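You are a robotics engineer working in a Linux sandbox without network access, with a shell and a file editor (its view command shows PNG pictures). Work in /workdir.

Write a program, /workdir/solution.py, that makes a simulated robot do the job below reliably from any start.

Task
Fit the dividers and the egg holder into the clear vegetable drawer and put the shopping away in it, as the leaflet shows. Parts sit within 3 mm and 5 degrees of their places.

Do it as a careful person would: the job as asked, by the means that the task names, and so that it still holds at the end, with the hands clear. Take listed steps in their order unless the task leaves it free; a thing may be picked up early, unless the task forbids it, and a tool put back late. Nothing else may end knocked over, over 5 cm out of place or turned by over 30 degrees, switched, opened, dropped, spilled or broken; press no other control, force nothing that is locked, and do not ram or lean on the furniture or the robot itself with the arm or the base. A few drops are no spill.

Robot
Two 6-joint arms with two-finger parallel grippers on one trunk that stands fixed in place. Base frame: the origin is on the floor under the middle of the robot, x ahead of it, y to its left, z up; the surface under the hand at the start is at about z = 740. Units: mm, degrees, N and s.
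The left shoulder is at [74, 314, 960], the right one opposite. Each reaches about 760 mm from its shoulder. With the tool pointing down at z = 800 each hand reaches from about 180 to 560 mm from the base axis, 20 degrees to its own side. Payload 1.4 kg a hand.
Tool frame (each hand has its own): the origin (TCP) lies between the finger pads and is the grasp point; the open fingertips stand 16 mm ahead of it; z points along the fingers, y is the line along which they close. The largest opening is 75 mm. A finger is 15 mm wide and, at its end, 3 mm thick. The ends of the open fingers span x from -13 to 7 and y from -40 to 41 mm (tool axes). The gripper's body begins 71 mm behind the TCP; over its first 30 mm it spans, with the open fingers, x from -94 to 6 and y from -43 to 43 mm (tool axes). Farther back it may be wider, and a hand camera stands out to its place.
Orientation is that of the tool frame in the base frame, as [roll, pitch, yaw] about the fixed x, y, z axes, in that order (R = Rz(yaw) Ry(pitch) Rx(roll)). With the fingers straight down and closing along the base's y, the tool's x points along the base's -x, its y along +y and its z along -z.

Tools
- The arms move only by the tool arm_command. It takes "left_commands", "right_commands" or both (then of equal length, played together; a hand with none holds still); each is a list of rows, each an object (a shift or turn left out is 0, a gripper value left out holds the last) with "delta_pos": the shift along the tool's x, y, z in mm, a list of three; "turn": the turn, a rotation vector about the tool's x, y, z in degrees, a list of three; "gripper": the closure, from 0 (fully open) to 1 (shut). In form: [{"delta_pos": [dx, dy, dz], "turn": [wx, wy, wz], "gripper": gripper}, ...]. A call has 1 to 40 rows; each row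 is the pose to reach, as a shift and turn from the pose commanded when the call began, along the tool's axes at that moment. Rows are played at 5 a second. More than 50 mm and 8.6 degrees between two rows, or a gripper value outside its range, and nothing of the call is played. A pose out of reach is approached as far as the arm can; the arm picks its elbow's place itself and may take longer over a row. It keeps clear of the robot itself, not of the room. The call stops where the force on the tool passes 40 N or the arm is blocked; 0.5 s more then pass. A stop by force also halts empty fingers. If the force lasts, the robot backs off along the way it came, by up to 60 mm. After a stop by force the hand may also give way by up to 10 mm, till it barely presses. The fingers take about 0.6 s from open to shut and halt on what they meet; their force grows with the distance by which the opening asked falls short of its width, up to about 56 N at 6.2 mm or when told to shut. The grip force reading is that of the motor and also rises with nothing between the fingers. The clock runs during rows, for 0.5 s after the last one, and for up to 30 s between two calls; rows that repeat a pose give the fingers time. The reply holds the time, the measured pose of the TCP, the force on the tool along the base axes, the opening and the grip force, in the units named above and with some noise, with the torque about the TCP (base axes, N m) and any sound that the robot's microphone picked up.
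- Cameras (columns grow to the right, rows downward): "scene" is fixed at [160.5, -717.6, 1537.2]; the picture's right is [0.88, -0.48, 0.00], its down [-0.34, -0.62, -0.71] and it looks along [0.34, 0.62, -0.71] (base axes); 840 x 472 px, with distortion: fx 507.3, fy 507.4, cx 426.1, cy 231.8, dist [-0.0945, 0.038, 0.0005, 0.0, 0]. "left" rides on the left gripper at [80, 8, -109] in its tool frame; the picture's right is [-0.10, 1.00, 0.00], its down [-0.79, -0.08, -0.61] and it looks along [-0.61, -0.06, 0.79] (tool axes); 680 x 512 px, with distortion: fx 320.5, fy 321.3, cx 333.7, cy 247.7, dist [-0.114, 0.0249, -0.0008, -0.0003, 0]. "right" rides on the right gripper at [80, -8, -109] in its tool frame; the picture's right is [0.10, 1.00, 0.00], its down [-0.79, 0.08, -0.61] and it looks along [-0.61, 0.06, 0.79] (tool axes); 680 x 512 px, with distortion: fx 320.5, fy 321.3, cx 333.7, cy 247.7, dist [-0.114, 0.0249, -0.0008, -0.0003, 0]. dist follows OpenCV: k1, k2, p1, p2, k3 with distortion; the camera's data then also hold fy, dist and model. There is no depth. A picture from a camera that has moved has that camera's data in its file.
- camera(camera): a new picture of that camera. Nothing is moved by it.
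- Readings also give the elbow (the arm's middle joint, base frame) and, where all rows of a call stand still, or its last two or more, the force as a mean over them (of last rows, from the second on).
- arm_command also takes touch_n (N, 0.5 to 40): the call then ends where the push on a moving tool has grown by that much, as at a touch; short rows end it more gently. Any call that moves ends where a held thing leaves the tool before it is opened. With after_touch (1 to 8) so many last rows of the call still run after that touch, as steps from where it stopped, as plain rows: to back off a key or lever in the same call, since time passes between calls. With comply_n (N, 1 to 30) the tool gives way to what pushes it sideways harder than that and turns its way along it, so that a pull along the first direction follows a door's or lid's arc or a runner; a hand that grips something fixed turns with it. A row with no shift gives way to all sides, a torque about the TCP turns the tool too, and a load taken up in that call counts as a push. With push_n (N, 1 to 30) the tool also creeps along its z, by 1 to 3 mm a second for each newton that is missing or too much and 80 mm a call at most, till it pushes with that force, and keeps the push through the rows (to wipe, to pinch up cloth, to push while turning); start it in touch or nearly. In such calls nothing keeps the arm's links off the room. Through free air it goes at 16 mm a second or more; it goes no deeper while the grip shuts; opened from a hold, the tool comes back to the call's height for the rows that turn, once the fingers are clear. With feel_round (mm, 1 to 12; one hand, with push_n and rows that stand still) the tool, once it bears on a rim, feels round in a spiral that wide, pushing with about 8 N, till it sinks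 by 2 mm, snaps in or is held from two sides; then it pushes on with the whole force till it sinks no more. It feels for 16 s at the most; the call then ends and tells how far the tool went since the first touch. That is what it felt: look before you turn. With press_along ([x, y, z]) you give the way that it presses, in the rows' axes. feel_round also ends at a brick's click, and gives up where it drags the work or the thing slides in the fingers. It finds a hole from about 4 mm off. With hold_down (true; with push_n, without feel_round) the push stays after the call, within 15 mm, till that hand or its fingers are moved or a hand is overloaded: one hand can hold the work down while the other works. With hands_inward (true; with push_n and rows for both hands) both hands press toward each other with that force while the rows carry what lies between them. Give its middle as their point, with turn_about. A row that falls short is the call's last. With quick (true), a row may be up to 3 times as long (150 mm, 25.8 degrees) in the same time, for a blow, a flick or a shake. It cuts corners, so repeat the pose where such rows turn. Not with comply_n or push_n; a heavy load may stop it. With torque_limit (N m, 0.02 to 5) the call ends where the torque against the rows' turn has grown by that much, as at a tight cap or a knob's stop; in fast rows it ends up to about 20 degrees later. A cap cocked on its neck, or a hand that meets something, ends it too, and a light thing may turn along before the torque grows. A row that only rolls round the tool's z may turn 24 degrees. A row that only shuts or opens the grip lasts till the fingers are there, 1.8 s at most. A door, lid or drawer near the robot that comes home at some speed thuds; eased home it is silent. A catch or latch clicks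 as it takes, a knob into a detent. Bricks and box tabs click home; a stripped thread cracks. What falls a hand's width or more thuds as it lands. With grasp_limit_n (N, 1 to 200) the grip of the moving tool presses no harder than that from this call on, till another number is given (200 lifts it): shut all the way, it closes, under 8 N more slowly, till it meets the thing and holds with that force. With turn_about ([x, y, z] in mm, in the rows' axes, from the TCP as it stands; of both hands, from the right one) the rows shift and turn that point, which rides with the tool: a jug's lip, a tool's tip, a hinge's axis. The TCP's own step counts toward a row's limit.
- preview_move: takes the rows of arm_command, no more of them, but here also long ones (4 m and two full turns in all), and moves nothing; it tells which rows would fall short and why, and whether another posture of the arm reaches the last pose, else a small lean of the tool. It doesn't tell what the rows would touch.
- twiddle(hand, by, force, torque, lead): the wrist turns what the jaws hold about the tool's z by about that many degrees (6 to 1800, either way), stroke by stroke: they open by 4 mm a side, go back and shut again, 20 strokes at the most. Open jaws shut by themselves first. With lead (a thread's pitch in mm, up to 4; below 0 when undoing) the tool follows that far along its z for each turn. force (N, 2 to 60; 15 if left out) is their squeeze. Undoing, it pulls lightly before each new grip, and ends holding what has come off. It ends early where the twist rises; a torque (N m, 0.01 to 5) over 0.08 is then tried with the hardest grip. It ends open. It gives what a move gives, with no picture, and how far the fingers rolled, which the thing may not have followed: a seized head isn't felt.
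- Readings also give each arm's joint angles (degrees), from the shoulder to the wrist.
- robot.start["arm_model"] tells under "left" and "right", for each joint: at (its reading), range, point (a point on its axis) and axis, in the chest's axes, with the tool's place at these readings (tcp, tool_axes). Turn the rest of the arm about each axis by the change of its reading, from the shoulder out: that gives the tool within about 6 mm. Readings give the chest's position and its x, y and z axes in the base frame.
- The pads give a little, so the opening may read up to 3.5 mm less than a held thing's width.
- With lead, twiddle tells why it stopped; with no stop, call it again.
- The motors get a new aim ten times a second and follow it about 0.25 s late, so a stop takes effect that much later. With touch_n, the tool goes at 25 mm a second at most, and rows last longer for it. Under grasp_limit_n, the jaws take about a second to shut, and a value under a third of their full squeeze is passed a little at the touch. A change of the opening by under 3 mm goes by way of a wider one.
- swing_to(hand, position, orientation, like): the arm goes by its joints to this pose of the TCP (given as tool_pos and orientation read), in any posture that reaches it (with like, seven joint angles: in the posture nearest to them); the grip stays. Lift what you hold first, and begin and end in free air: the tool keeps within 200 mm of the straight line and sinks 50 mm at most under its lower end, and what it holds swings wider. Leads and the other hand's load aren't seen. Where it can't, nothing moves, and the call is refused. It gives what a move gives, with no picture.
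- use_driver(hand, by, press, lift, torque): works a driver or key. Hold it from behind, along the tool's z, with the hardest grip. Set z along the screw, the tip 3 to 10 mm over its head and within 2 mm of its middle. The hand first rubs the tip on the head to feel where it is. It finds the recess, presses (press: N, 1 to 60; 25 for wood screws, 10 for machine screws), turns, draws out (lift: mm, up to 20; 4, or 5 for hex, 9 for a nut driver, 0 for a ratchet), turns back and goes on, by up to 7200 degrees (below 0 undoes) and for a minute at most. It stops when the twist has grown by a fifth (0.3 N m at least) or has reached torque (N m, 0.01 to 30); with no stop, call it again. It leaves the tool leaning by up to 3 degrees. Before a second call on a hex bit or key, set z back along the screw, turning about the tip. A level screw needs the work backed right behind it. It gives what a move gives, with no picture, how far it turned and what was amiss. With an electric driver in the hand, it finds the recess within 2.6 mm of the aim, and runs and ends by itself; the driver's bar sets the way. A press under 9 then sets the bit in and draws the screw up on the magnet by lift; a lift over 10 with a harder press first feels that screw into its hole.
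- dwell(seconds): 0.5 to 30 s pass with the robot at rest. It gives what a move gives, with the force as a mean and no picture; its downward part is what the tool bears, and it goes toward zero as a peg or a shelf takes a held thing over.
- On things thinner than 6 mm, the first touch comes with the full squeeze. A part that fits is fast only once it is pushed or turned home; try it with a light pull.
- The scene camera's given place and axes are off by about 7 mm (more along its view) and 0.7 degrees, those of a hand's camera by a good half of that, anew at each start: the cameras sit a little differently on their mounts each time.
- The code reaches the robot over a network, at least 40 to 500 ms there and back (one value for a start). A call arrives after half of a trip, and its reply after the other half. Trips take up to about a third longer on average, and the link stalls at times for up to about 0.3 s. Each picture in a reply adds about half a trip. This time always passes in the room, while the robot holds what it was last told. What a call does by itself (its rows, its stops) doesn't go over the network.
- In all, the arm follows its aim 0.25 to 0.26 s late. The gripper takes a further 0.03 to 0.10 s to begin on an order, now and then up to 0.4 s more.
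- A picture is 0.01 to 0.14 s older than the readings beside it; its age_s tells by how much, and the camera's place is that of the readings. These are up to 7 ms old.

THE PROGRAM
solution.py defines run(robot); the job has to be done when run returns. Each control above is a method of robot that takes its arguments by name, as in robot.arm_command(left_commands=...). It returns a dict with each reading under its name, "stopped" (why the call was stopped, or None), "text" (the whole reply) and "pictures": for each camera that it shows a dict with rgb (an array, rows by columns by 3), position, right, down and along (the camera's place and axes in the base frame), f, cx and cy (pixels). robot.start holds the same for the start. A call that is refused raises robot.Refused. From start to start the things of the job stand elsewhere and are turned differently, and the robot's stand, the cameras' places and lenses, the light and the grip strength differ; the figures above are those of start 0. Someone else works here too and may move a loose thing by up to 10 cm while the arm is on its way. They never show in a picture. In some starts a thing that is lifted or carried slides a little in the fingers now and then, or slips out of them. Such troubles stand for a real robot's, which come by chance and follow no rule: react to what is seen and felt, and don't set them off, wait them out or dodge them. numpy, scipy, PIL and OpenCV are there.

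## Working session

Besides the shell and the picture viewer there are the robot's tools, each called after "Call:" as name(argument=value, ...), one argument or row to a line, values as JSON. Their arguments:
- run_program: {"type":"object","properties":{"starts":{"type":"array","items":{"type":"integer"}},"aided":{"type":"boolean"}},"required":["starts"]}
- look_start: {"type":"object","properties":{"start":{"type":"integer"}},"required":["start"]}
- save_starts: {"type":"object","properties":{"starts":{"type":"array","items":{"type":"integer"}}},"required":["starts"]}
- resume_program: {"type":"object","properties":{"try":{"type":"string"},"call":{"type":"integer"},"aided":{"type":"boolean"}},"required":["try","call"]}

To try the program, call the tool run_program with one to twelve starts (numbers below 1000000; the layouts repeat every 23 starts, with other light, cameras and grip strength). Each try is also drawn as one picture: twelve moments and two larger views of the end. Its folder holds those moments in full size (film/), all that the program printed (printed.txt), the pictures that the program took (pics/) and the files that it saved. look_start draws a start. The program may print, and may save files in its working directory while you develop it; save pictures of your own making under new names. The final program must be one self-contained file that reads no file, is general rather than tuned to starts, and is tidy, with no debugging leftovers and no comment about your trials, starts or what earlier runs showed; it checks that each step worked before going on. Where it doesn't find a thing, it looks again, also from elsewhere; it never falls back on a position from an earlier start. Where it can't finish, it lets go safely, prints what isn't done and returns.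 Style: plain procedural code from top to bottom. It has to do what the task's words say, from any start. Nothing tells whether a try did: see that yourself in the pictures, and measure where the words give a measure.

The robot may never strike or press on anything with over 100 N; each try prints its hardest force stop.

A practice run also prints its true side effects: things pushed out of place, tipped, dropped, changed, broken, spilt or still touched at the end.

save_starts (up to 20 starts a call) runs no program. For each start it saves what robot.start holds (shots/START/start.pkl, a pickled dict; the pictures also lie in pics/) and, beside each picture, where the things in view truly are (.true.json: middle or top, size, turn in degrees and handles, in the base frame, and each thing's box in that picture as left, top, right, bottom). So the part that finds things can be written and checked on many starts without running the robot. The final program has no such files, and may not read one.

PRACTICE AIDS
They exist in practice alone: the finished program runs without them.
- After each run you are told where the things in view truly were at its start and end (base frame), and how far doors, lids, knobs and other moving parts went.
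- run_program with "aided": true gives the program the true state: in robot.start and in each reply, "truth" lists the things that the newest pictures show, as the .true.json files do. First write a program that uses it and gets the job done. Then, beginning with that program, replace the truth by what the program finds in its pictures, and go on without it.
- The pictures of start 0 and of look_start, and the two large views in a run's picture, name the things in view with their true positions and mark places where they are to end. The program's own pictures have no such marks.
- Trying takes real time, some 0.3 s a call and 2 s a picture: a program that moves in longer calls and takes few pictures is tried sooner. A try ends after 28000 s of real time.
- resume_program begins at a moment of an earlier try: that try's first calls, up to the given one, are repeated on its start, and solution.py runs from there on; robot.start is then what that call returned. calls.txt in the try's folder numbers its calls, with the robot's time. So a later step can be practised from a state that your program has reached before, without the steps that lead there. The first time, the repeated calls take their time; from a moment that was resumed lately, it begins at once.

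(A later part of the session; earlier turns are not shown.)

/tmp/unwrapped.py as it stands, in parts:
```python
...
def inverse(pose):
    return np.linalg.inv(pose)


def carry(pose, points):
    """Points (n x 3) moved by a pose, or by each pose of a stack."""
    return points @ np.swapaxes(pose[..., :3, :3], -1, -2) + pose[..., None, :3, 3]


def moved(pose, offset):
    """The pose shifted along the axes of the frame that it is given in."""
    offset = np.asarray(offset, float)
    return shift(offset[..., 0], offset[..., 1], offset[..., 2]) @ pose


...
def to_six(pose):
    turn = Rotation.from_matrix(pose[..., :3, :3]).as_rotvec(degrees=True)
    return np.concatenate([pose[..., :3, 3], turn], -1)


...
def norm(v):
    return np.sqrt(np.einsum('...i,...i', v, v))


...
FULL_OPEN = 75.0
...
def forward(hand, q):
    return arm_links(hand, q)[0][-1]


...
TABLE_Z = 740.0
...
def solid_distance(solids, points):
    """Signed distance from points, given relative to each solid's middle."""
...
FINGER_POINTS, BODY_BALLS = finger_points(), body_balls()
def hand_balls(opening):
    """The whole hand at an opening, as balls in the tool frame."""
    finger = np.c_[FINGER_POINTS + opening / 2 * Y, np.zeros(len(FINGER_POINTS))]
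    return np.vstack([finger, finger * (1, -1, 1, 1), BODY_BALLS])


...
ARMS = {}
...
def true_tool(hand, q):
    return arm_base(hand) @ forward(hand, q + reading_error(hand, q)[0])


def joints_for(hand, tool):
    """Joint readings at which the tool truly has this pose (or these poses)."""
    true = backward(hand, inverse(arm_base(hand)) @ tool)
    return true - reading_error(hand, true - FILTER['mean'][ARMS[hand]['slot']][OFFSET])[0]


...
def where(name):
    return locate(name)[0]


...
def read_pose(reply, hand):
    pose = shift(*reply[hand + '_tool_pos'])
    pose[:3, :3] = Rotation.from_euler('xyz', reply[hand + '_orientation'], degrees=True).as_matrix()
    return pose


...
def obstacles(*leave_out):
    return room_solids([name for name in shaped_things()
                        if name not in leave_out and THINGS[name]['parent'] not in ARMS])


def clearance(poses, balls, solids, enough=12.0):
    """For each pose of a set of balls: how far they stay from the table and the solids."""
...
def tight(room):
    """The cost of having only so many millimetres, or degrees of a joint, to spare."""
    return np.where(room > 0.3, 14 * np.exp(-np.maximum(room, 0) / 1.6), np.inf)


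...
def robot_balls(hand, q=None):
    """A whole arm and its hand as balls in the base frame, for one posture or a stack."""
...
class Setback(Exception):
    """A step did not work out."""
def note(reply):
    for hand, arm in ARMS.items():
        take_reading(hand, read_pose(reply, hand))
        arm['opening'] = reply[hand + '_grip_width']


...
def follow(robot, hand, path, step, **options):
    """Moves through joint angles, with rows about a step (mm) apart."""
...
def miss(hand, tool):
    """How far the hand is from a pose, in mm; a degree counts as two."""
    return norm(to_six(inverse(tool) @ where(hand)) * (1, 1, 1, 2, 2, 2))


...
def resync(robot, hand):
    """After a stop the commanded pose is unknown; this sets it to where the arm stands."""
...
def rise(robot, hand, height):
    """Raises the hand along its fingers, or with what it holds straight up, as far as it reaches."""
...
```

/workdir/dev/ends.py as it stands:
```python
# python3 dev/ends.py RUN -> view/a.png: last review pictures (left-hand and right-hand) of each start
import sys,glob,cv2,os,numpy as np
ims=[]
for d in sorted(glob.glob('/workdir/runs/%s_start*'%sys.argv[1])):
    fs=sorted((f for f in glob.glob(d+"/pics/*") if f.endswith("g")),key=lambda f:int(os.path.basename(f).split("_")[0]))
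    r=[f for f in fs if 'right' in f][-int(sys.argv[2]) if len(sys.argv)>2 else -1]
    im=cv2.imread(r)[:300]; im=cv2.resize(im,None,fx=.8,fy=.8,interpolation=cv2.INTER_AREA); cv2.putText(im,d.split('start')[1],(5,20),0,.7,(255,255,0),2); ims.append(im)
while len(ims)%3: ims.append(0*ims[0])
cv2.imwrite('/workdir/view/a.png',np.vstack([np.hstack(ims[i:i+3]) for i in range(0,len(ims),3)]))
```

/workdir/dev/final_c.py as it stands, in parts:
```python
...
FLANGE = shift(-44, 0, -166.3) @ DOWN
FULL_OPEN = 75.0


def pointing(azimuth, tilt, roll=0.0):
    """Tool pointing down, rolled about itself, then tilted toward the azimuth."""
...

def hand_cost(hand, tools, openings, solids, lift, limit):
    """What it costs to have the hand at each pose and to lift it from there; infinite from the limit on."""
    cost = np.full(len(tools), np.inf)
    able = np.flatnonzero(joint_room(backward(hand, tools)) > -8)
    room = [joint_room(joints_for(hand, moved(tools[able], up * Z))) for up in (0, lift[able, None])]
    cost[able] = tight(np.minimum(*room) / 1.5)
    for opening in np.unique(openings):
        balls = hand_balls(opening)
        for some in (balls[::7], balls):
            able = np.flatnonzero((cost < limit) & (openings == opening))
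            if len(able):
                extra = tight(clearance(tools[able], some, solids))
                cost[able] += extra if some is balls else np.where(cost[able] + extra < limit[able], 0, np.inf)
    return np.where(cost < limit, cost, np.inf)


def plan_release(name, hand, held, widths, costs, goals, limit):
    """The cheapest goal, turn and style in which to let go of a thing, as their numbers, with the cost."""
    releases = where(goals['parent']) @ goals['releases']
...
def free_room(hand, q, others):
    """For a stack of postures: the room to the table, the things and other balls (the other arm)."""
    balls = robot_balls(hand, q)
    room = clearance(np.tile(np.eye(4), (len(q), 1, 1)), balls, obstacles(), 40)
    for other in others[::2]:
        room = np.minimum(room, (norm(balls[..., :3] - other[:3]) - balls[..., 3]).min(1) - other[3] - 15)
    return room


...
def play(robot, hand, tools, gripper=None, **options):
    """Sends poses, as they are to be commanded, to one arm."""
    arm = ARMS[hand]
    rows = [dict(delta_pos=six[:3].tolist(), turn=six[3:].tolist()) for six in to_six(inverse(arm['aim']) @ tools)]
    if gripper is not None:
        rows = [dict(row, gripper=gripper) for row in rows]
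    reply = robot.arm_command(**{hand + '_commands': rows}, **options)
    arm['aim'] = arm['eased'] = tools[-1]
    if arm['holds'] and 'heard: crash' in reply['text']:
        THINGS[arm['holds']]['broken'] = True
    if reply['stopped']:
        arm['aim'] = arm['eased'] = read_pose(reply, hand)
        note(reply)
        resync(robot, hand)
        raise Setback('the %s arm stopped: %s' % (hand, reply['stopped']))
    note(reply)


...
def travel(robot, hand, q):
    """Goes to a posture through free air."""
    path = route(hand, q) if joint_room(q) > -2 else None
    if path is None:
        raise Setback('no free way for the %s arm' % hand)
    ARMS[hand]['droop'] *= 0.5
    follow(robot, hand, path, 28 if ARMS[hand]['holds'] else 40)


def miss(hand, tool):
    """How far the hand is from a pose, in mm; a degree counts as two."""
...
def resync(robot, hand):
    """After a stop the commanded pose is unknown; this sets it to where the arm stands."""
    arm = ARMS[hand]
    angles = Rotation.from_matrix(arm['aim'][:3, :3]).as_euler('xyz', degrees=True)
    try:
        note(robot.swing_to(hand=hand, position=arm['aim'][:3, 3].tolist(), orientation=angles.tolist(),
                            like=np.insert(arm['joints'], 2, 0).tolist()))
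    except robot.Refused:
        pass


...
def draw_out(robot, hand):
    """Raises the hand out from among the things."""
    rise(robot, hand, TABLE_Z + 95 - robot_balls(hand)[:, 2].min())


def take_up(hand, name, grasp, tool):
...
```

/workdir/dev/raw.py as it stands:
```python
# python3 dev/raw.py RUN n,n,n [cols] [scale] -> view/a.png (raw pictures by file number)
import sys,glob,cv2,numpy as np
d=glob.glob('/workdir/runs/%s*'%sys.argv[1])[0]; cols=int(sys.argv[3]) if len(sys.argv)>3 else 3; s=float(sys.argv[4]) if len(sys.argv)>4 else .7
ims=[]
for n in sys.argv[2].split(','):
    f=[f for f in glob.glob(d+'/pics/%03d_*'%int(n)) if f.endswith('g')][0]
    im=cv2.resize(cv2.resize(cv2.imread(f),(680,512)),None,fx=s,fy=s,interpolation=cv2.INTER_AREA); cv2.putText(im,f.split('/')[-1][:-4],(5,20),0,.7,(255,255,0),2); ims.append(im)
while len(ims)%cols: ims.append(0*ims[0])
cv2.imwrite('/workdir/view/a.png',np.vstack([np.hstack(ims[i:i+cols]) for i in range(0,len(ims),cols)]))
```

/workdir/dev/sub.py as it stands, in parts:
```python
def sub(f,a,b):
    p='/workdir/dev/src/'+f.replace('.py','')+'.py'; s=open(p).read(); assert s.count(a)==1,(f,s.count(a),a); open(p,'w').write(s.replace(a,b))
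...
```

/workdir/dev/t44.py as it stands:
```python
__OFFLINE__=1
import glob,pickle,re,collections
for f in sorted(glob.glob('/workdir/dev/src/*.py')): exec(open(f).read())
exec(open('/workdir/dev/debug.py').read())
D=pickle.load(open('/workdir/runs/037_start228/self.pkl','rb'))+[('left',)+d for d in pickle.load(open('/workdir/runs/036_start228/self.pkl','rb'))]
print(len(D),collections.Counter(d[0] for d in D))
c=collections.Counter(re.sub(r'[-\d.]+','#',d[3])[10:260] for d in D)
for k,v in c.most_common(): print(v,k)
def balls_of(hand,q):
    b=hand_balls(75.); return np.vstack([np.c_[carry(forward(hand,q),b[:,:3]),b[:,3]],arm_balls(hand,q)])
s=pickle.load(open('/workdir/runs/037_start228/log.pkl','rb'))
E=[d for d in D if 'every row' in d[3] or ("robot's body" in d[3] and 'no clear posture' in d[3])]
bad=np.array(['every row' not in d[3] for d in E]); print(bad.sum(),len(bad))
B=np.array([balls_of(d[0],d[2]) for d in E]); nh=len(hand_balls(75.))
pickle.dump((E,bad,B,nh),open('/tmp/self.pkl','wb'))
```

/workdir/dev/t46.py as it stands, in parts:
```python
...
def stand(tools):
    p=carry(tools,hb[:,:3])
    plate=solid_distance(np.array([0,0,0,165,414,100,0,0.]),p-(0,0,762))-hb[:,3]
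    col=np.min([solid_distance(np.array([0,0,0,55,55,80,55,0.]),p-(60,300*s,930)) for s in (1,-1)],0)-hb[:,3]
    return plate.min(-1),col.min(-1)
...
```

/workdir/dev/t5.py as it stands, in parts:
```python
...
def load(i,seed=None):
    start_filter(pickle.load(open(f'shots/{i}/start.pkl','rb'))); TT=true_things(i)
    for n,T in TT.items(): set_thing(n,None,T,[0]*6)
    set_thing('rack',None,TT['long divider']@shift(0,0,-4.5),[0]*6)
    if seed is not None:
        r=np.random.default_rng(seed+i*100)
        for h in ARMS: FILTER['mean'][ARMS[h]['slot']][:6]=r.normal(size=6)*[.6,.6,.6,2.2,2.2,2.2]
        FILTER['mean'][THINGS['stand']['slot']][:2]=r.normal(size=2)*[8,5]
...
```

```bash
cd /workdir; python3 - <<'E'
exec(open('/workdir/dev/sub.py').read())
sub('50_plan','''def hand_cost(hand, tools, openings, solids, lift, limit):''','''def stand_room(hand, q):
    """For a stack of postures: how far the hand stays from the robot's own stand."""
    balls = np.vstack([hand_balls(FULL_OPEN)[:-len(BODY_BALLS):15], BODY_BALLS[::2]])
    points = carry(forward(hand, q), balls[:, :3])
    return np.min([(solid_distance(row, points - row[:3]) - balls[:, 3]).min(1) for row in STAND], 0)


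def hand_cost(hand, tools, openings, solids, lift, limit):''')
sub('50_plan','''                cost[able] += extra if some is balls else np.where(cost[able] + extra < limit[able], 0, np.inf)
''','''                cost[able] += extra if some is balls else np.where(cost[able] + extra < limit[able], 0, np.inf)
    near = np.flatnonzero((cost < limit) & (tools[:, 0, 3] < 400))
    if len(near):
        room = [stand_room(hand, joints_for(hand, moved(tools[near], up * Z))) for up in (0, lift[near, None])]
        cost[near] += tight(np.minimum(*room) / 2 - 3)
''')
sub('50_plan','''    """For a stack of postures: the room to the table, the things and other balls (the other arm)."""
    balls = robot_balls(hand, q)
    room = clearance(np.tile(np.eye(4), (len(q), 1, 1)), balls, obstacles(), 40)
''','''    """For a stack of postures: the room to the table, the things, the stand and other balls (the other arm)."""
    balls = robot_balls(hand, q)
    room = np.minimum(clearance(np.tile(np.eye(4), (len(q), 1, 1)), balls, obstacles(), 40), stand_room(hand, q))
''')
sub('10_geometry','''FULL_OPEN = 75.0
''','''FULL_OPEN = 75.0
# The plate and the two posts that bear the arms: middle, half size, radius of the upright edges and of the others.
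STAND = np.array([(0, 0, 762, 166, 415, 100, 0, 0), *((60, 300 * side, 930, 65, 65, 80, 65, 0) for side in (1, -1))])
''')
sub('60_motion','''    if reply['stopped']:
        arm['aim'] = arm['eased'] = read_pose(reply, hand)
        note(reply)
        resync(robot, hand)
        raise Setback('the %s arm stopped: %s' % (hand, reply['stopped']))
''','''    behind = norm(to_six(inverse(tools[-1]) @ read_pose(reply, hand)) * (1, 1, 1, 4, 4, 4))
    if reply['stopped'] or behind > 60:
        arm['aim'] = arm['eased'] = read_pose(reply, hand)
        note(reply)
        resync(robot, hand)
        raise Setback('the %s arm stopped: %s' % (hand, reply['stopped'] or 'it fell short'))
''')
sub('60_motion','''    follow(robot, hand, path, 28 if ARMS[hand]['holds'] else 40)
''','''    follow(robot, hand, path, 28 if ARMS[hand]['holds'] else 40)
    if miss(hand, true_tool(hand, q)) > 30:
        raise Setback('the %s arm fell short' % hand)
''')
sub('60_motion','''    """After a stop the commanded pose is unknown; this sets it to where the arm stands."""''','''    """Rows count from the commanded pose, which shifts at a stop and, unannounced, where the arm falls short.
    This sets it to the aim again."""''')
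sub('80_job','''    rise(robot, hand, TABLE_Z + 95 - robot_balls(hand)[:, 2].min())
''','''    rise(robot, hand, TABLE_Z + 95 - robot_balls(hand)[:, 2].min())
    resync(robot, hand)
''')
E
cat >> dev/t44.py <<'E'
r=np.array([stand_room(d[0],d[2][None])[0] for d in E]); print('bad with most room',np.sort(r[bad])[-14:].round(),'good excluded',(r[~bad]<6.6).sum(),'of',(~bad).sum())
E
python3 dev/t44.py | tail -1; grep -n "travel(\|park(" dev/src/70_survey.py
```

```text
bad with most room [ 2.  2.  2.  4.  4.  4.  4.  4.  6.  6.  7.  8. 11. 15.] good excluded 124 of 721
21:        park(robot, OTHER[hand])
25:                travel(robot, hand, q)
28:        park(robot, hand)
145:    park(robot, OTHER[hand])
149:    travel(robot, hand, q)
```

```bash
cd /workdir; python3 dev/ends.py 035; sed -n '/^def peek/,/^def in_place/p' dev/src/70_survey.py | head -130; sed -n '/^def in_place/,/^def [a-z_]*(/p' dev/src/*.py
```

```text
def peek(robot, point, distance, turn, hand=None, **wishes):
    """A picture of a point from the nearer hand, or the given one; None where it has no view of it."""
    hand = hand or min(ARMS, key=lambda hand: norm(SHOULDER[hand] - point))
    park(robot, OTHER[hand])
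    q = viewpoint(hand, point, distance, robot_balls(OTHER[hand]), turn, **wishes)
    if q is None or route(hand, q) is None:
        return None
    travel(robot, hand, q)
    set_fingers(robot, hand, FULL_OPEN)
    return take_view(robot, hand)


def look_at_ends(robot, name):
    """Only its ends tell where the long divider is along its length."""
    loosen(name, [12, 0, 0, 0, 0, 0])
    for end in carry(where(name), np.array([[-170.0, 0, 35], [170, 0, 35]])):
        track_all(filter(None, [peek(robot, end, 280, 0)]))


def tell_ends(robot, name, views):
    """Only a view from its side tells an egg's pointed end from the blunt one. Returns that view, if any."""
    middle = (where(name) @ middle_of(name))[:3, 3]
    view = peek(robot, middle, 250, 0, axis=where(name)[:3, 2])
    if view is None:
        return []
    track(view)
    find([name], views + [view], haunts(name, middle[None], 20), None, True)
    solids, spread = solids_around(name), adjoint(middle_of(name)) * (3, 3, 3, 8, 8, 0)
    poses = [where(name), where(name) @ shift(0, 0, 54) @ spin(X, 180.0)]
    fits = [fit_outline(view, KINDS['egg'], view['pose'], pose, solids, np.zeros(6), spread @ spread.T) for pose in poses]
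    from_side = abs(unit(middle - view['pose'][:3, 3]) @ poses[0][:3, 2]) < 0.66
    DEBUG('  ends of', name, [fit and round(fit['support'], 2) for fit in fits], 'cos %.2f' % (unit(middle - view['pose'][:3, 3]) @ poses[0][:3, 2]), 'tilt %.0f' % slant(poses[0]), 'view', view.get('number'))
    if from_side and all(fits) and fits[1]['support'] > fits[0]['support'] + 0.04:
        set_thing(name, None, refine(views + [view], name, poses[1], solids, (9, 9, 0)), [5, 5, 0.3, 0, 0, 0])
    return [view]


def seek(robot, name):
    """Looks for a lost thing where it was, then from other sides, then from farther out, then all over
    the table. As the drawer's walls dim what is behind them, the pictures are also searched without these."""
    thing = THINGS[name]
    thing['sought in vain'] = thing.get('sought in vain', 0) + 1
    points = np.array([where(name)[:3, 3], thing.get('last stood', where(name))[:3, 3]])
    points[:, 2] = TABLE_Z + 25
    points = points[:1] if norm(points[0] - points[1]) < 100 else points[::-1]
    views, yaws = [], [0.0] if name in RACK_PLACES else None
    for ways in ([(0, 0), (45, 0)], [(-45, 0)], [(0, -60), (0, 140)], []):
        new = [peek(robot, point, 330, turn, roll=roll) for point in points for turn, roll in ways] or sweep(robot, 0)
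        track_all(filter(None, new))
        views += filter(None, new)
        places, masks = haunts(name, points, 170 if ways else 999), [[]] + [['drawer']] * (sort_of(name) in SHOPPING)
        if views and any(find([name], [without(view, mask) for view in views], places, yaws, True) for mask in masks):
            thing['has toppled'] = thing.get('has toppled') or is_toppled(name)
            if sort_of(name) == 'egg' and thing['has toppled']:
                views += tell_ends(robot, name, views)
            thing.update({'lost': False, 'sought in vain': 0})
            tips = 5 if sort_of(name) in TOPPLES else 1 + slant(where(name)) / 45
            loosen(name, [0, 0, 2, tips, tips, 0], where(name) @ middle_of(name))
            for view in views:
                track(view, False, [name])
            if name == 'long divider':
                look_at_ends(robot, name)
            if name != 'drawer' and (abs(relative(name, 'drawer')[:2, 3]) < (INNER_X, INNER_Y)).all():
                hang_on(name, 'egg holder' if sort_of(name) == 'egg' and seat_under(name) is not None else 'drawer')
            DEBUG('  found', name, where(name)[:3, 3], 'tilt %.0f' % slant(where(name)), 'was', points[-1])
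            return


def seek_lost(robot):
    """Seeks all that is lost and still whole, the large things first."""
    lost = [name for name, thing in THINGS.items()
            if thing.get('lost') and not thing.get('broken') and thing.get('sought in vain', 0) < 2]
    for name in sorted(lost, key=lambda name: -THINGS[name]['kind']['size']):
        seek(robot, name)
def in_place(name, slack=0.0):
    """Whether a thing is known to sit where the leaflet shows it; slack is what a part may be off beyond the usual."""
    if name not in shaped_things() or THINGS[name]['parent'] in ARMS:
        return False
    sort, period = sort_of(name), THINGS[name]['kind']['period']
    parent, seats = seats_of(name)
    pose = relative(name, parent)
    off = inverse(seats[np.argmin(norm(seats[:, :3, 3] - pose[:3, 3]))]) @ pose
    turned = abs((heading(off) + period / 2) % period - period / 2) if period else 0
    if sort == 'egg':
        return norm(off[:3, 3] + 20 * off[:3, 2] - 20 * Z) < 7 and slant(off) < 22
    if sort in BAYS:
        middle, half = BAYS[sort][:2]
        body = (pose @ middle_of(name))[:3, 3]
        low = body[2] < FLOOR + middle_of(name)[2, 3] + 9
        return (abs(body[:2] - middle) < half).all() and low and turned < 20 and (sort != 'bottle' or slant(off) < 12)
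    top = carry(off, THINGS[name]['kind']['solids'][0, 3] * np.array([X, -X]))[:, 2].max()
    aside = 2.0 if sort == 'egg holder' else 2.8
    return norm(off[:2, 3]) < aside + slack and top < 3 + slack / 2 and max(turned, slant(off)) < 4 + slack / 2


def goals_of(name):
```

View /workdir/view/a.png

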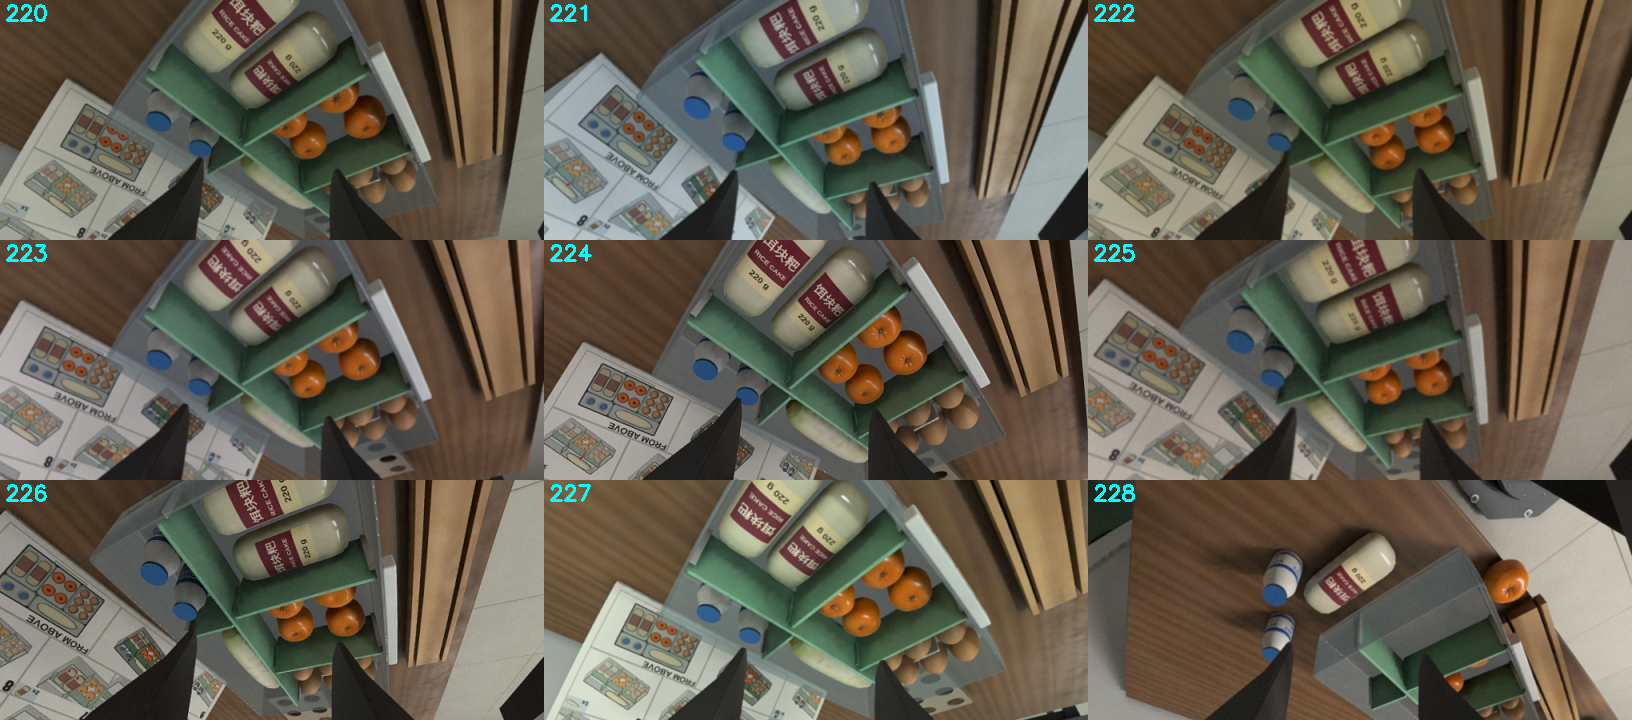

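```bash
cd /workdir; ls runs/035_start224/pics | grep png | sed 's/.png//' | tr '\n' ' ' | sed 's/_left/L/g;s/_right/R/g'; python3 - <<'E'
import glob,json,numpy as np
for f in sorted(glob.glob('/workdir/runs/035_start224/pics/*_left.json')):
    j=json.load(open(f)); p=np.array(j['position']); a=np.array(j['along']); n=int(f.split('/')[-1][:3])
    if 170<n<460: print(n,(p+a*(770-p[2])/a[2])[:2].round().astype(int),int(p[2]),end=' | ')
E
```

```text
000L 000R 000_scene 007L 011L 015L 018L 022L 027L 030L 034L 039R 044R 047R 051R 055R 059R 063R 066R 073R 075R 087R 088L 090L 092L 095L 097L 099L 104L 112R 114R 125R 126L 129L 131L 133L 138L 146R 148R 158R 160L 162L 164L 166L 171L 179R 181R 190R 191L 193L 195L 197L 202L 212L 214L 222L 224L 226L 230L 236L 238L 246L 249L 251L 255L 260L 262L 271L 273L 275L 280L 284L 286L 291L 294L 298L 300L 308L 310L 312L 315L 317L 321L 327L 329L 337L 339L 343L 349L 351L 360L 362L 367L 372L 374L 383L 386L 390L 398R 400R 410R 412R 416R 422R 424R 432R 434R 439R 444R 446R 457R 459R 463R 468R 470R 479R 481R 485R 491R 493R 501R 504R 508R 513R 515R 522R 524R 529R 534R 536R 546R 550R 555R 558R 560R 568R 570R 575R 579R 582R 590R 592R 594R 598R 604L 607L 613R 616R 619R 621R 627R 629R 631R 633R 638R 643R 645R 652R 654R 656R 658R 663R 676L 679L 685R 688R 171 [ 479 -955] 1025 | 191 [ 574 -793] 1024 | 193 [ 574 -793] 1024 | 195 [ 574 -793] 1024 | 197 [ 574 -793] 1024 | 202 [ 574 -794] 1024 | 212 [382  66] 971 | 214 [384 111] 929 | 222 [553 -27] 972 | 224 [473 -25] 903 | 226 [475 -25] 904 | 230 [518 -26] 941 | 236 [ 989 -173] 887 | 238 [852 -47] 851 | 246 [ 419 -612] 906 | 249 [ 425 -288] 841 | 251 [ 425 -295] 842 | 255 [ 421 -541] 879 | 260 [792 103] 921 | 262 [728 144] 884 | 271 [ 434 -213] 939 | 273 [429 -91] 873 | 275 [430 -90] 872 | 280 [ 427 -178] 905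 | 284 [814 369] 919 | 286 [745 347] 885 | 291 [961 299] 1000 | 294 [927 458] 999 | 298 [835 287] 916 | 300 [742 261] 879 | 308 [ 687 -104] 940 | 310 [568 -73] 879 | 312 [567 -73] 880 | 315 [570 -73] 881 | 317 [547 -69] 907 | 321 [583 -77] 934 | 327 [576 203] 979 | 329 [567 174] 941 | 337 [474 -70] 989 | 339 [420 -60] 923 | 343 [447 -59] 954 | 349 [462  14] 964 | 351 [473  51] 931 | 360 [505  19] 975 | 362 [434   7] 910 | 367 [467   0] 940 | 372 [700 301] 910 | 374 [611 324] 875 | 383 [733  56] 932 | 386 [597  27] 862 | 390 [694  38] 897 | 
```

```bash
cd /workdir; python3 dev/raw.py 035_start224 260,284,286,291,294,298,300,308,310,312,317,321 4 0.62
```

```text
(no output)
```

View /workdir/view/a.png

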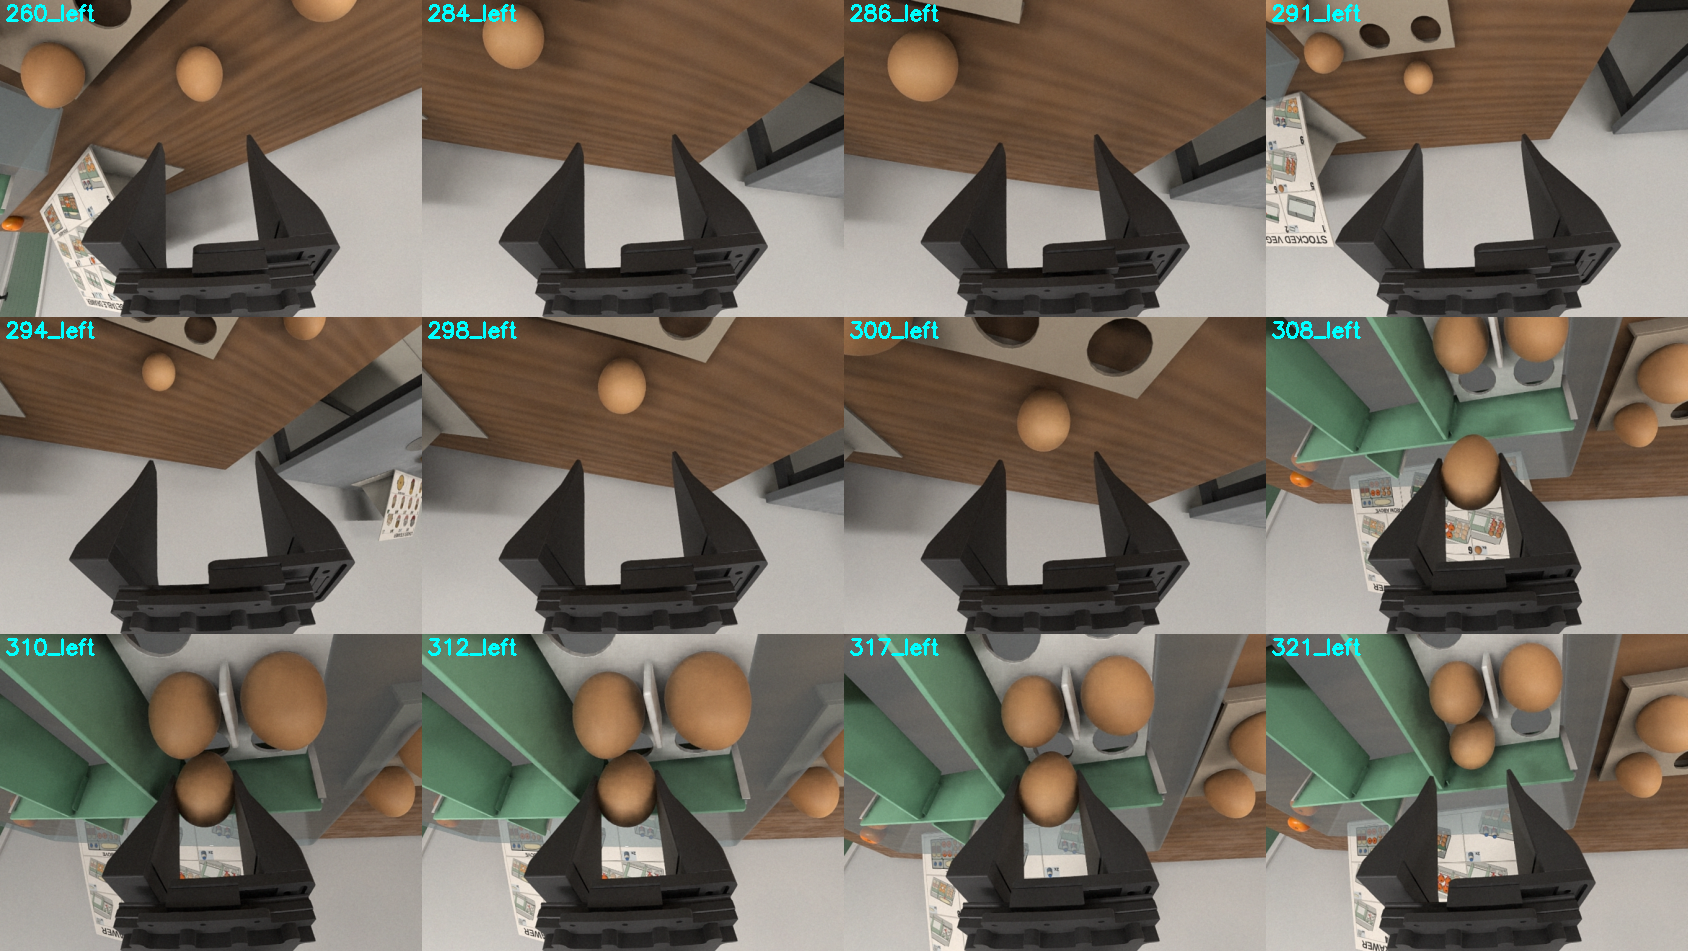

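```bash
cd /workdir; python3 - <<'E'
import cv2,numpy as np,glob
def g(n,box):
    im=cv2.imread(glob.glob('/workdir/runs/035_start224/pics/%03d_*.png'%n)[0]); x,y,w=box
    im=cv2.resize(im[y:y+w,x:x+w],(400,400),interpolation=cv2.INTER_CUBIC); cv2.putText(im,str(n),(5,20),0,.7,(255,255,0),2); return im
a=[g(284,(70,0,160)),g(286,(40,20,170)),g(291,(190,70,110)),g(294,(200,35,110)),g(298,(250,40,150)),g(300,(240,85,170)),g(308,(240,160,190)),g(321,(240,40,240))]
b=[cv2.resize(cv2.imread(glob.glob('/workdir/runs/035_start224/pics/%03d_*.png'%n)[0]),(800,602)) for n in (676,679)]
cv2.imwrite('/workdir/view/a.png',np.vstack([np.hstack(a[:4]),np.hstack(a[4:]),np.hstack(b)]))
E
sed -n '/^def find(/,/^def peek/p' dev/src/70_survey.py; grep -n "^def " dev/src/40_vision.py dev/src/70_survey.py
```

```text
dev/src/40_vision.py:6:def project(view, points):
dev/src/40_vision.py:21:def pixel(image, at):
dev/src/40_vision.py:29:def colour_match(colours, which, shade=0.0):
dev/src/40_vision.py:36:def mask_robot(view):
dev/src/40_vision.py:59:def make_view(camera, picture):
dev/src/40_vision.py:83:def postures():
dev/src/40_vision.py:87:def return_to(arms):
dev/src/40_vision.py:94:def outline(view, kind, poses):
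dev/src/40_vision.py:117:def room_solids(names, known=None):
dev/src/40_vision.py:127:def hidden(points, eye, solids):
dev/src/40_vision.py:141:def edge_candidates(view, at, normal, colours, reach, masked):
dev/src/40_vision.py:163:def fit_outline(view, kind, camera, pose, solids, mean, cov):
dev/src/40_vision.py:210:def shaped_things():
dev/src/40_vision.py:215:def solids_around(name, known=None):
dev/src/40_vision.py:219:def holds_by_edges(hand):
dev/src/40_vision.py:223:def to_fit(view):
dev/src/40_vision.py:232:def fit_all(view, names):
dev/src/40_vision.py:264:def stray_of(name):
dev/src/40_vision.py:277:def has_strayed(view, name, fit):
dev/src/40_vision.py:289:def track(view, may_stray=True, names=None):
dev/src/40_vision.py:306:def edge_maps(view):
dev/src/40_vision.py:318:def colour_score(view, kind, poses):
dev/src/40_vision.py:325:def outline_score(view, kind, poses):
dev/src/40_vision.py:337:def pooled(scorer, views, kind, poses, slack):
dev/src/40_vision.py:354:def on_table(x, y, yaw=0.0):
dev/src/40_vision.py:358:def propose(views, kind, places, turns, wanted):
dev/src/40_vision.py:375:def refine(views, name, pose, solids, turns):
dev/src/40_vision.py:387:def confirm(views, kind, pose, solids):
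dev/src/40_vision.py:398:def distance_to(solids, points):
dev/src/40_vision.py:406:def free_places(leave_out=()):
dev/src/40_vision.py:413:def without(view, names):
dev/src/40_vision.py:424:def green_at(x, z):
dev/src/40_vision.py:428:def fallen_plate(views, half, x, y):
dev/src/40_vision.py:448:def fallen_divider(views, name, solids):
dev/src/40_vision.py:458:def find(names, views, places, yaws=None, may_topple=False):
dev/src/70_survey.py:9:def all_named(sort):
dev/src/70_survey.py:13:def missing(names):
dev/src/70_survey.py:17:def sweep(robot, turn):
dev/src/70_survey.py:32:def track_all(views):
dev/src/70_survey.py:37:def sightings(views):
dev/src/70_survey.py:49:def lock_on(name, views):
dev/src/70_survey.py:71:def find_drawer(views):
dev/src/70_survey.py:92:def find_rest(views):
dev/src/70_survey.py:112:def survey(robot):
dev/src/70_survey.py:124:def haunts(name, points, radius):
dev/src/70_survey.py:142:def peek(robot, point, distance, turn, hand=None, **wishes):
dev/src/70_survey.py:154:def look_at_ends(robot, name):
dev/src/70_survey.py:161:def tell_ends(robot, name, views):
dev/src/70_survey.py:179:def seek(robot, name):
dev/src/70_survey.py:210:def seek_lost(robot):
```

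View /workdir/view/a.png

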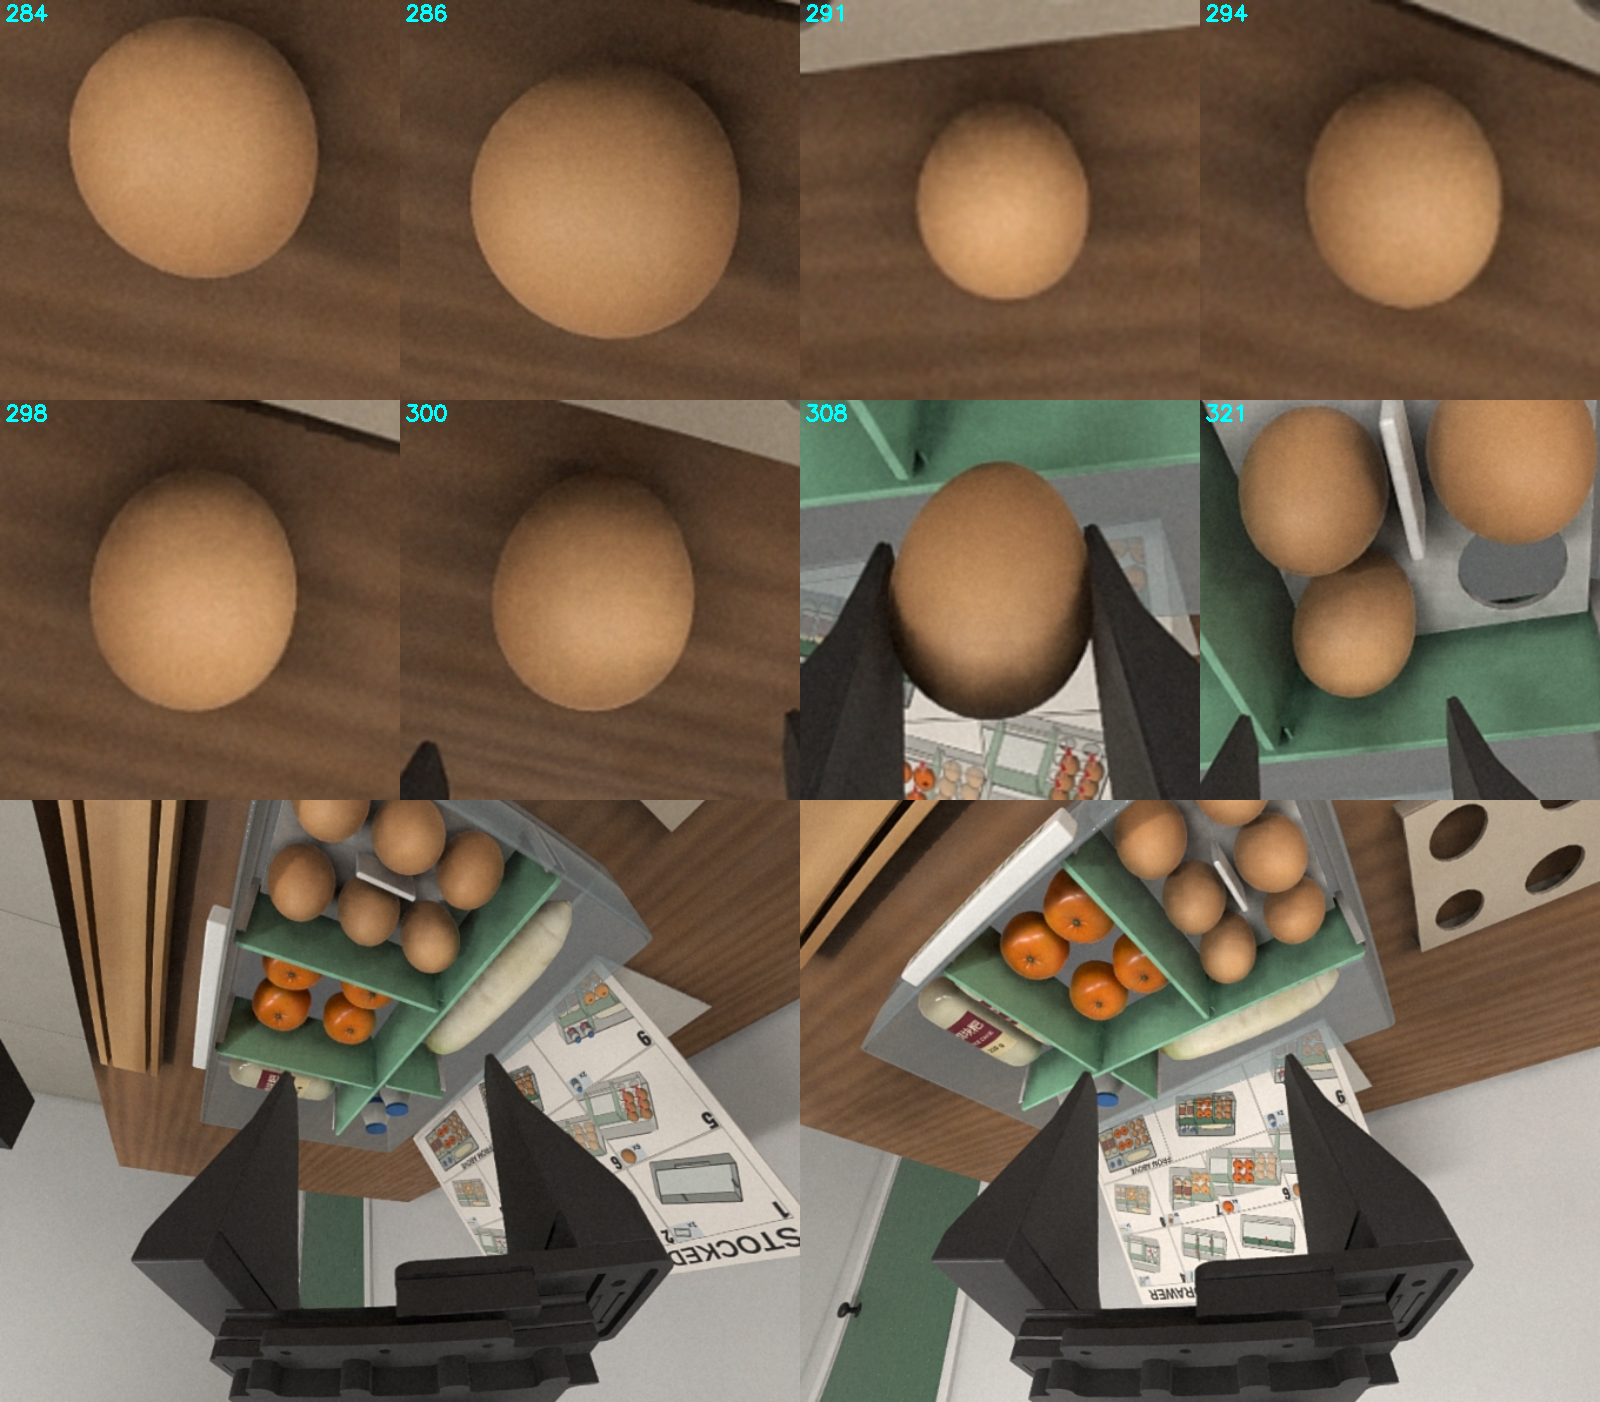

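```bash
cd /workdir; sed -n '/^def on_table/,/^def distance_to/p;/^def find(/,$p' dev/src/40_vision.py; sed -n '/^def stray_of/,/^def edge_maps/p' dev/src/40_vision.py; grep "TRUTH\|ends of" runs/034_start232/debug.txt | cut -c1-200 | head -40; cat dev/x_lay.py
```

```text
def on_table(x, y, yaw=0.0):
    return shift(x, y, TABLE_Z) @ spin(Z, yaw)


def propose(views, kind, places, turns, wanted):
    """The likeliest poses of a kind, well apart from each other, among these places and turns."""
    middle = dict(spots=kind['spots'][[np.argmin(norm(carry(turns[0], kind['spots'][:, :3])[:, :2]))]], size=0)
    places = places[pooled(colour_score, views, middle, places @ turns[0], 0.3) > 0.25]
    colour = np.array([pooled(colour_score, views, kind, places @ turn, 0.3 * len(kind['spots'])) for turn in turns])
    turn, place = np.nonzero(colour > 0.4 * colour.max(initial=0))
    poses, colour = places[place] @ turns[turn], colour[turn, place]
    colour *= 1 - 0.8 * pooled(colour_score, views, dict(kind, spots=kind['around']), poses, 0.1)
    best = np.argsort(-colour)[:1500]
    poses, score = poses[best], pooled(outline_score, views, kind, poses[best], 25) * colour[best]
    chosen = []
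    while len(chosen) < wanted and score.max(initial=0) > 0.02:
        chosen.append(poses[np.argmax(score)])
        score[norm(poses[:, :3, 3] - chosen[-1][:3, 3]) < 20] = 0
    return chosen


def refine(views, name, pose, solids, turns):
    """Fits the place of a thing, and by about so much its turns about its own axes, to all the pictures together."""
    spread = np.linalg.solve(adjoint(np.eye(4)), adjoint(middle_of(name))) * (3, 3, 3, *turns)
    mean, cov = np.zeros(6), spread @ spread.T
    for view in views * 2:
        fit = fit_outline(view, KINDS[sort_of(name)], view['pose'], pose, solids, mean, cov)
        if fit and fit['support'] > 0.3:
            mean = mean + fit['change']
            cov = cov @ inverse(np.eye(6) + fit['information'] @ cov) + spread @ spread.T / 9
    return pose @ from_six(mean)


def confirm(views, kind, pose, solids):
    """How well the pictures bear out a kind at about this pose, from 0 to 1."""
    cov = np.diag(np.square([3, 3, 1.5, 0.4, 0.4, 3 if kind['period'] else 0.01]))
    fits = [(view, fit_outline(view, kind, view['pose'], pose, solids, np.zeros(6), cov)) for view in views]
    fits = [(view, fit) for view, fit in fits if fit]
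    if not fits:
        return 0.0
    support = sum(fit['support'] * fit['count'] for _, fit in fits) / (sum(fit['count'] for _, fit in fits) + 10)
    return support * np.sqrt(pooled(colour_score, [view for view, _ in fits], kind, pose[None], 0.1)[0])


def distance_to(solids, points):
def find(names, views, places, yaws=None, may_topple=False):
    """Looks for things of one kind at these places; returns the names of those that it found."""
    sort = sort_of(names[0])
    kind, solids = KINDS[sort], room_solids([name for name in shaped_things() if name not in names])
    yaws = np.arange(0, kind['period'] or 1, 8.0) if yaws is None else np.array(yaws)
    poses = propose(views, kind, places, spin(Z, yaws), len(names) + 4)
    scored = [(confirm(views, kind, pose, solids), pose) for pose in poses]
    for tilt in TOPPLES[sort][1] if may_topple and sort in TOPPLES else ():
        poses = propose(views, kind, places, toppled(sort, tilt, np.arange(0, 360, 20.0)), 8)
        poses = [refine(views, sort, pose, solids, (9, 9, 0)) for pose in poses]
        scored += [(confirm(views, kind, pose, solids) - 0.05, pose) for pose in poses]
    if may_topple and names[0] in RACK_PLACES:
        scored += [(confirm(views, kind, pose, solids) - 0.15, pose) for pose in fallen_divider(views, names[0], solids)]
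    scored.sort(key=lambda pair: -pair[0])
    DEBUG(names[0], ' '.join('%.2f(%d,%d,%d,%d,t%d)' % (score, *pose[:3, 3], heading(pose), slant(pose)) for score, pose in scored[:len(names) + 4]))
    found = []
    for score, pose in scored:
        alike = [name for name in shaped_things()
                 if THINGS[name]['kind'] is kind and (name in found or name not in names)]
        apart = distance_to(room_solids(alike), (pose @ middle_of(sort))[None, :3, 3] + Z)[0]
        if score > 0.3 and len(found) < len(names) and apart > 12:
            found.append(names[len(found)])
            set_thing(found[-1], None, pose, [5, 5, 0.3, 0, 0, 4 if kind['period'] else 0])
    return found
def stray_of(name):
    """How far a thing may have slid in the fingers or been nudged, and along which axes."""
    parent, size = THINGS[name]['parent'], THINGS[name]['kind']['size']
    if parent in ARMS:
        return [5, 0.1, 6, 0.2, 10, 0.2], where(parent)
    if name in RACK_PLACES:
        return [0.3, 0, 3, 0, 120 / size, 0] if parent == 'drawer' else [2, 1, 3, 1, 120 / size, 0.3], where(name)
    if parent == 'egg holder':
        return [0.5, 0.5, 1.5, 10, 10, 0], where(name) @ shift(0, 0, 16)
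    lean = 4 * (sort_of(name) in ('egg', 'mandarin'))
    return [5, 5, 1.0 * (parent is not None), lean, lean, 200 / size], where(name)


def has_strayed(view, name, fit):
    """Whether the picture shows a thing clearly better a little aside of where it is thought to be."""
    held = THINGS[name]['parent'] in ARMS
    enough, resting = 20 + 10 * held + 40 * (name == 'egg holder'), name in RACK_PLACES and not held
    if fit['count'] < enough or 'fingers' in name or (fit['good'] and fit['support'] > (0.5 if resting else 0.7)):
        return False
    spread = spread_of(name, *stray_of(name))
    wider = fit_outline(view, THINGS[name]['kind'], view['pose'], where(name), solids_around(name), np.zeros(6),
                        spread @ spread.T + np.diag(doubt(name, view['camera']) ** 2))
    return bool(wider) and wider['support'] > max(0.55, fit['support'] + (0.12 if fit['surprise'] < 5 else -0.03))


def track(view, may_stray=True, names=None):
    """Takes a picture into the filter, all of it or only some things. Returns the fit of each thing in sight."""
    now = postures()
    return_to(view['arms'])
    before, names = snapshot(), names or to_fit(view)
    fits = fit_all(view, names)
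    strays = [name for name, fit in fits.items() if may_stray and has_strayed(view, name, fit)]
    if strays:
        DEBUG('  strays', {name: round(fits[name]['support'], 2) for name in strays})
        FILTER.update(before)
        for name in strays:
            loosen(name, *stray_of(name))
        fits = fit_all(view, names)
    return_to(now)
    return fits


def edge_maps(view):
  ends of egg 6 [np.float64(0.7), np.float64(0.45)] cos 0.01 tilt 89 view 24
TRUTH egg 6 [447.0, 354.0, 761.0] tilt 99 est [452. 351. 757.] tilt 90 axis [-0.07  1.   -0.  ]
  ends of egg 6 [np.float64(0.7), np.float64(0.41)] cos 0.03 tilt 89 view 29
  ends of egg 6 [np.float64(0.72), np.float64(0.46)] cos -0.47 tilt 0 view 36
TRUTH egg 6 [553.0, 306.0, 778.0] tilt 8 est [553. 303. 775.] tilt 8 axis [ 0.14 -0.04  0.99]
  ends of egg 4 [np.float64(0.69), np.float64(0.43)] cos -0.43 tilt 67 view 43
TRUTH egg 4 [415.0, 369.0, 761.0] tilt 99 est [422. 369. 755.] tilt 67 axis [-0.54  0.75  0.38]
  ends of egg 4 [np.float64(0.7), np.float64(0.42)] cos -0.47 tilt 65 view 48
  ends of egg 4 [np.float64(0.7), np.float64(0.39)] cos -0.44 tilt 66 view 53
  ends of egg 4 [np.float64(0.65), np.float64(0.5)] cos -0.35 tilt 52 view 61
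  ends of egg 4 [np.float64(0.58), np.float64(0.47)] cos -0.48 tilt 0 view 69
TRUTH egg 4 [456.0, 361.0, 768.0] tilt 0 est [458. 360. 765.] tilt 3 axis [-0.05  0.01  1.  ]
  ends of egg 1 [np.float64(0.67), np.float64(0.46)] cos -0.37 tilt 73 view 76
TRUTH egg 1 [383.0, 329.0, 761.0] tilt 99 est [388. 327. 756.] tilt 74 axis [-0.28  0.92  0.27]
  ends of egg 1 [np.float64(0.72), np.float64(0.52)] cos -0.22 tilt 40 view 84
  ends of egg 1 [np.float64(0.74), np.float64(0.54)] cos -0.47 tilt 0 view 91
TRUTH egg 1 [553.0, 240.0, 778.0] tilt 8 est [554. 239. 774.] tilt 5 axis [-0.09  0.03  1.  ]
def x_truth(robot, name):
    r = robot.camera(camera='scene'); p = (where(name) @ middle_of(name))[:3, 3]
    eggs = [t for t in r['truth'] if t['name'] == 'brown egg']
    t = min(eggs, key=lambda t: norm(np.array(t['centre']) - p))
    msg = ('TRUTH', name, t['centre'], 'tilt', t['tilt'], 'est', p.round(), 'tilt %.0f' % slant(where(name)), 'axis', where(name)[:3, 2])
    DEBUG(*msg)
    return t['tilt']

def do_job(robot):
    survey(robot)
    for k, name in enumerate(sorted(all_named('egg'), key=distance_of)[:3]):
        try:
            THINGS[name]['moves'] = 0
            spots = stopovers(name)['rests']; spots = spots[spots[:, 2, 3] == TABLE_Z][:12]
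            yaws = np.arange(0, 360, 15.0)
            rests = (spots[:, None] @ toppled(name, 90.0, yaws)).reshape(-1, 4, 4)
            goals = dict(parent=None, rests=rests, releases=moved(rests, 2 * Z), costs=RANDOM.uniform(0, 4, len(rests)))
            plan = plan_move(name, goals, 45)
            if not plan: print('cannot lay', name); continue
            move(robot, name, goals, plan)
            seek_lost(robot); x_truth(robot, name)
            if k == 0:
                set_thing(name, None, where(name) @ shift(0, 0, 54) @ spin(X, 180.0), [2, 2, 1, 3, 3, 0]); DEBUG('FLIPPED ON PURPOSE')
        except (Setback, robot.Refused) as s:
            print('setback', s); DEBUG('SETBACK', s)
        work_on(robot, [name], is_toppled, choose_nearer)
        print(name, 'true tilt', x_truth(robot, name), 'moves', THINGS[name]['moves'])
```

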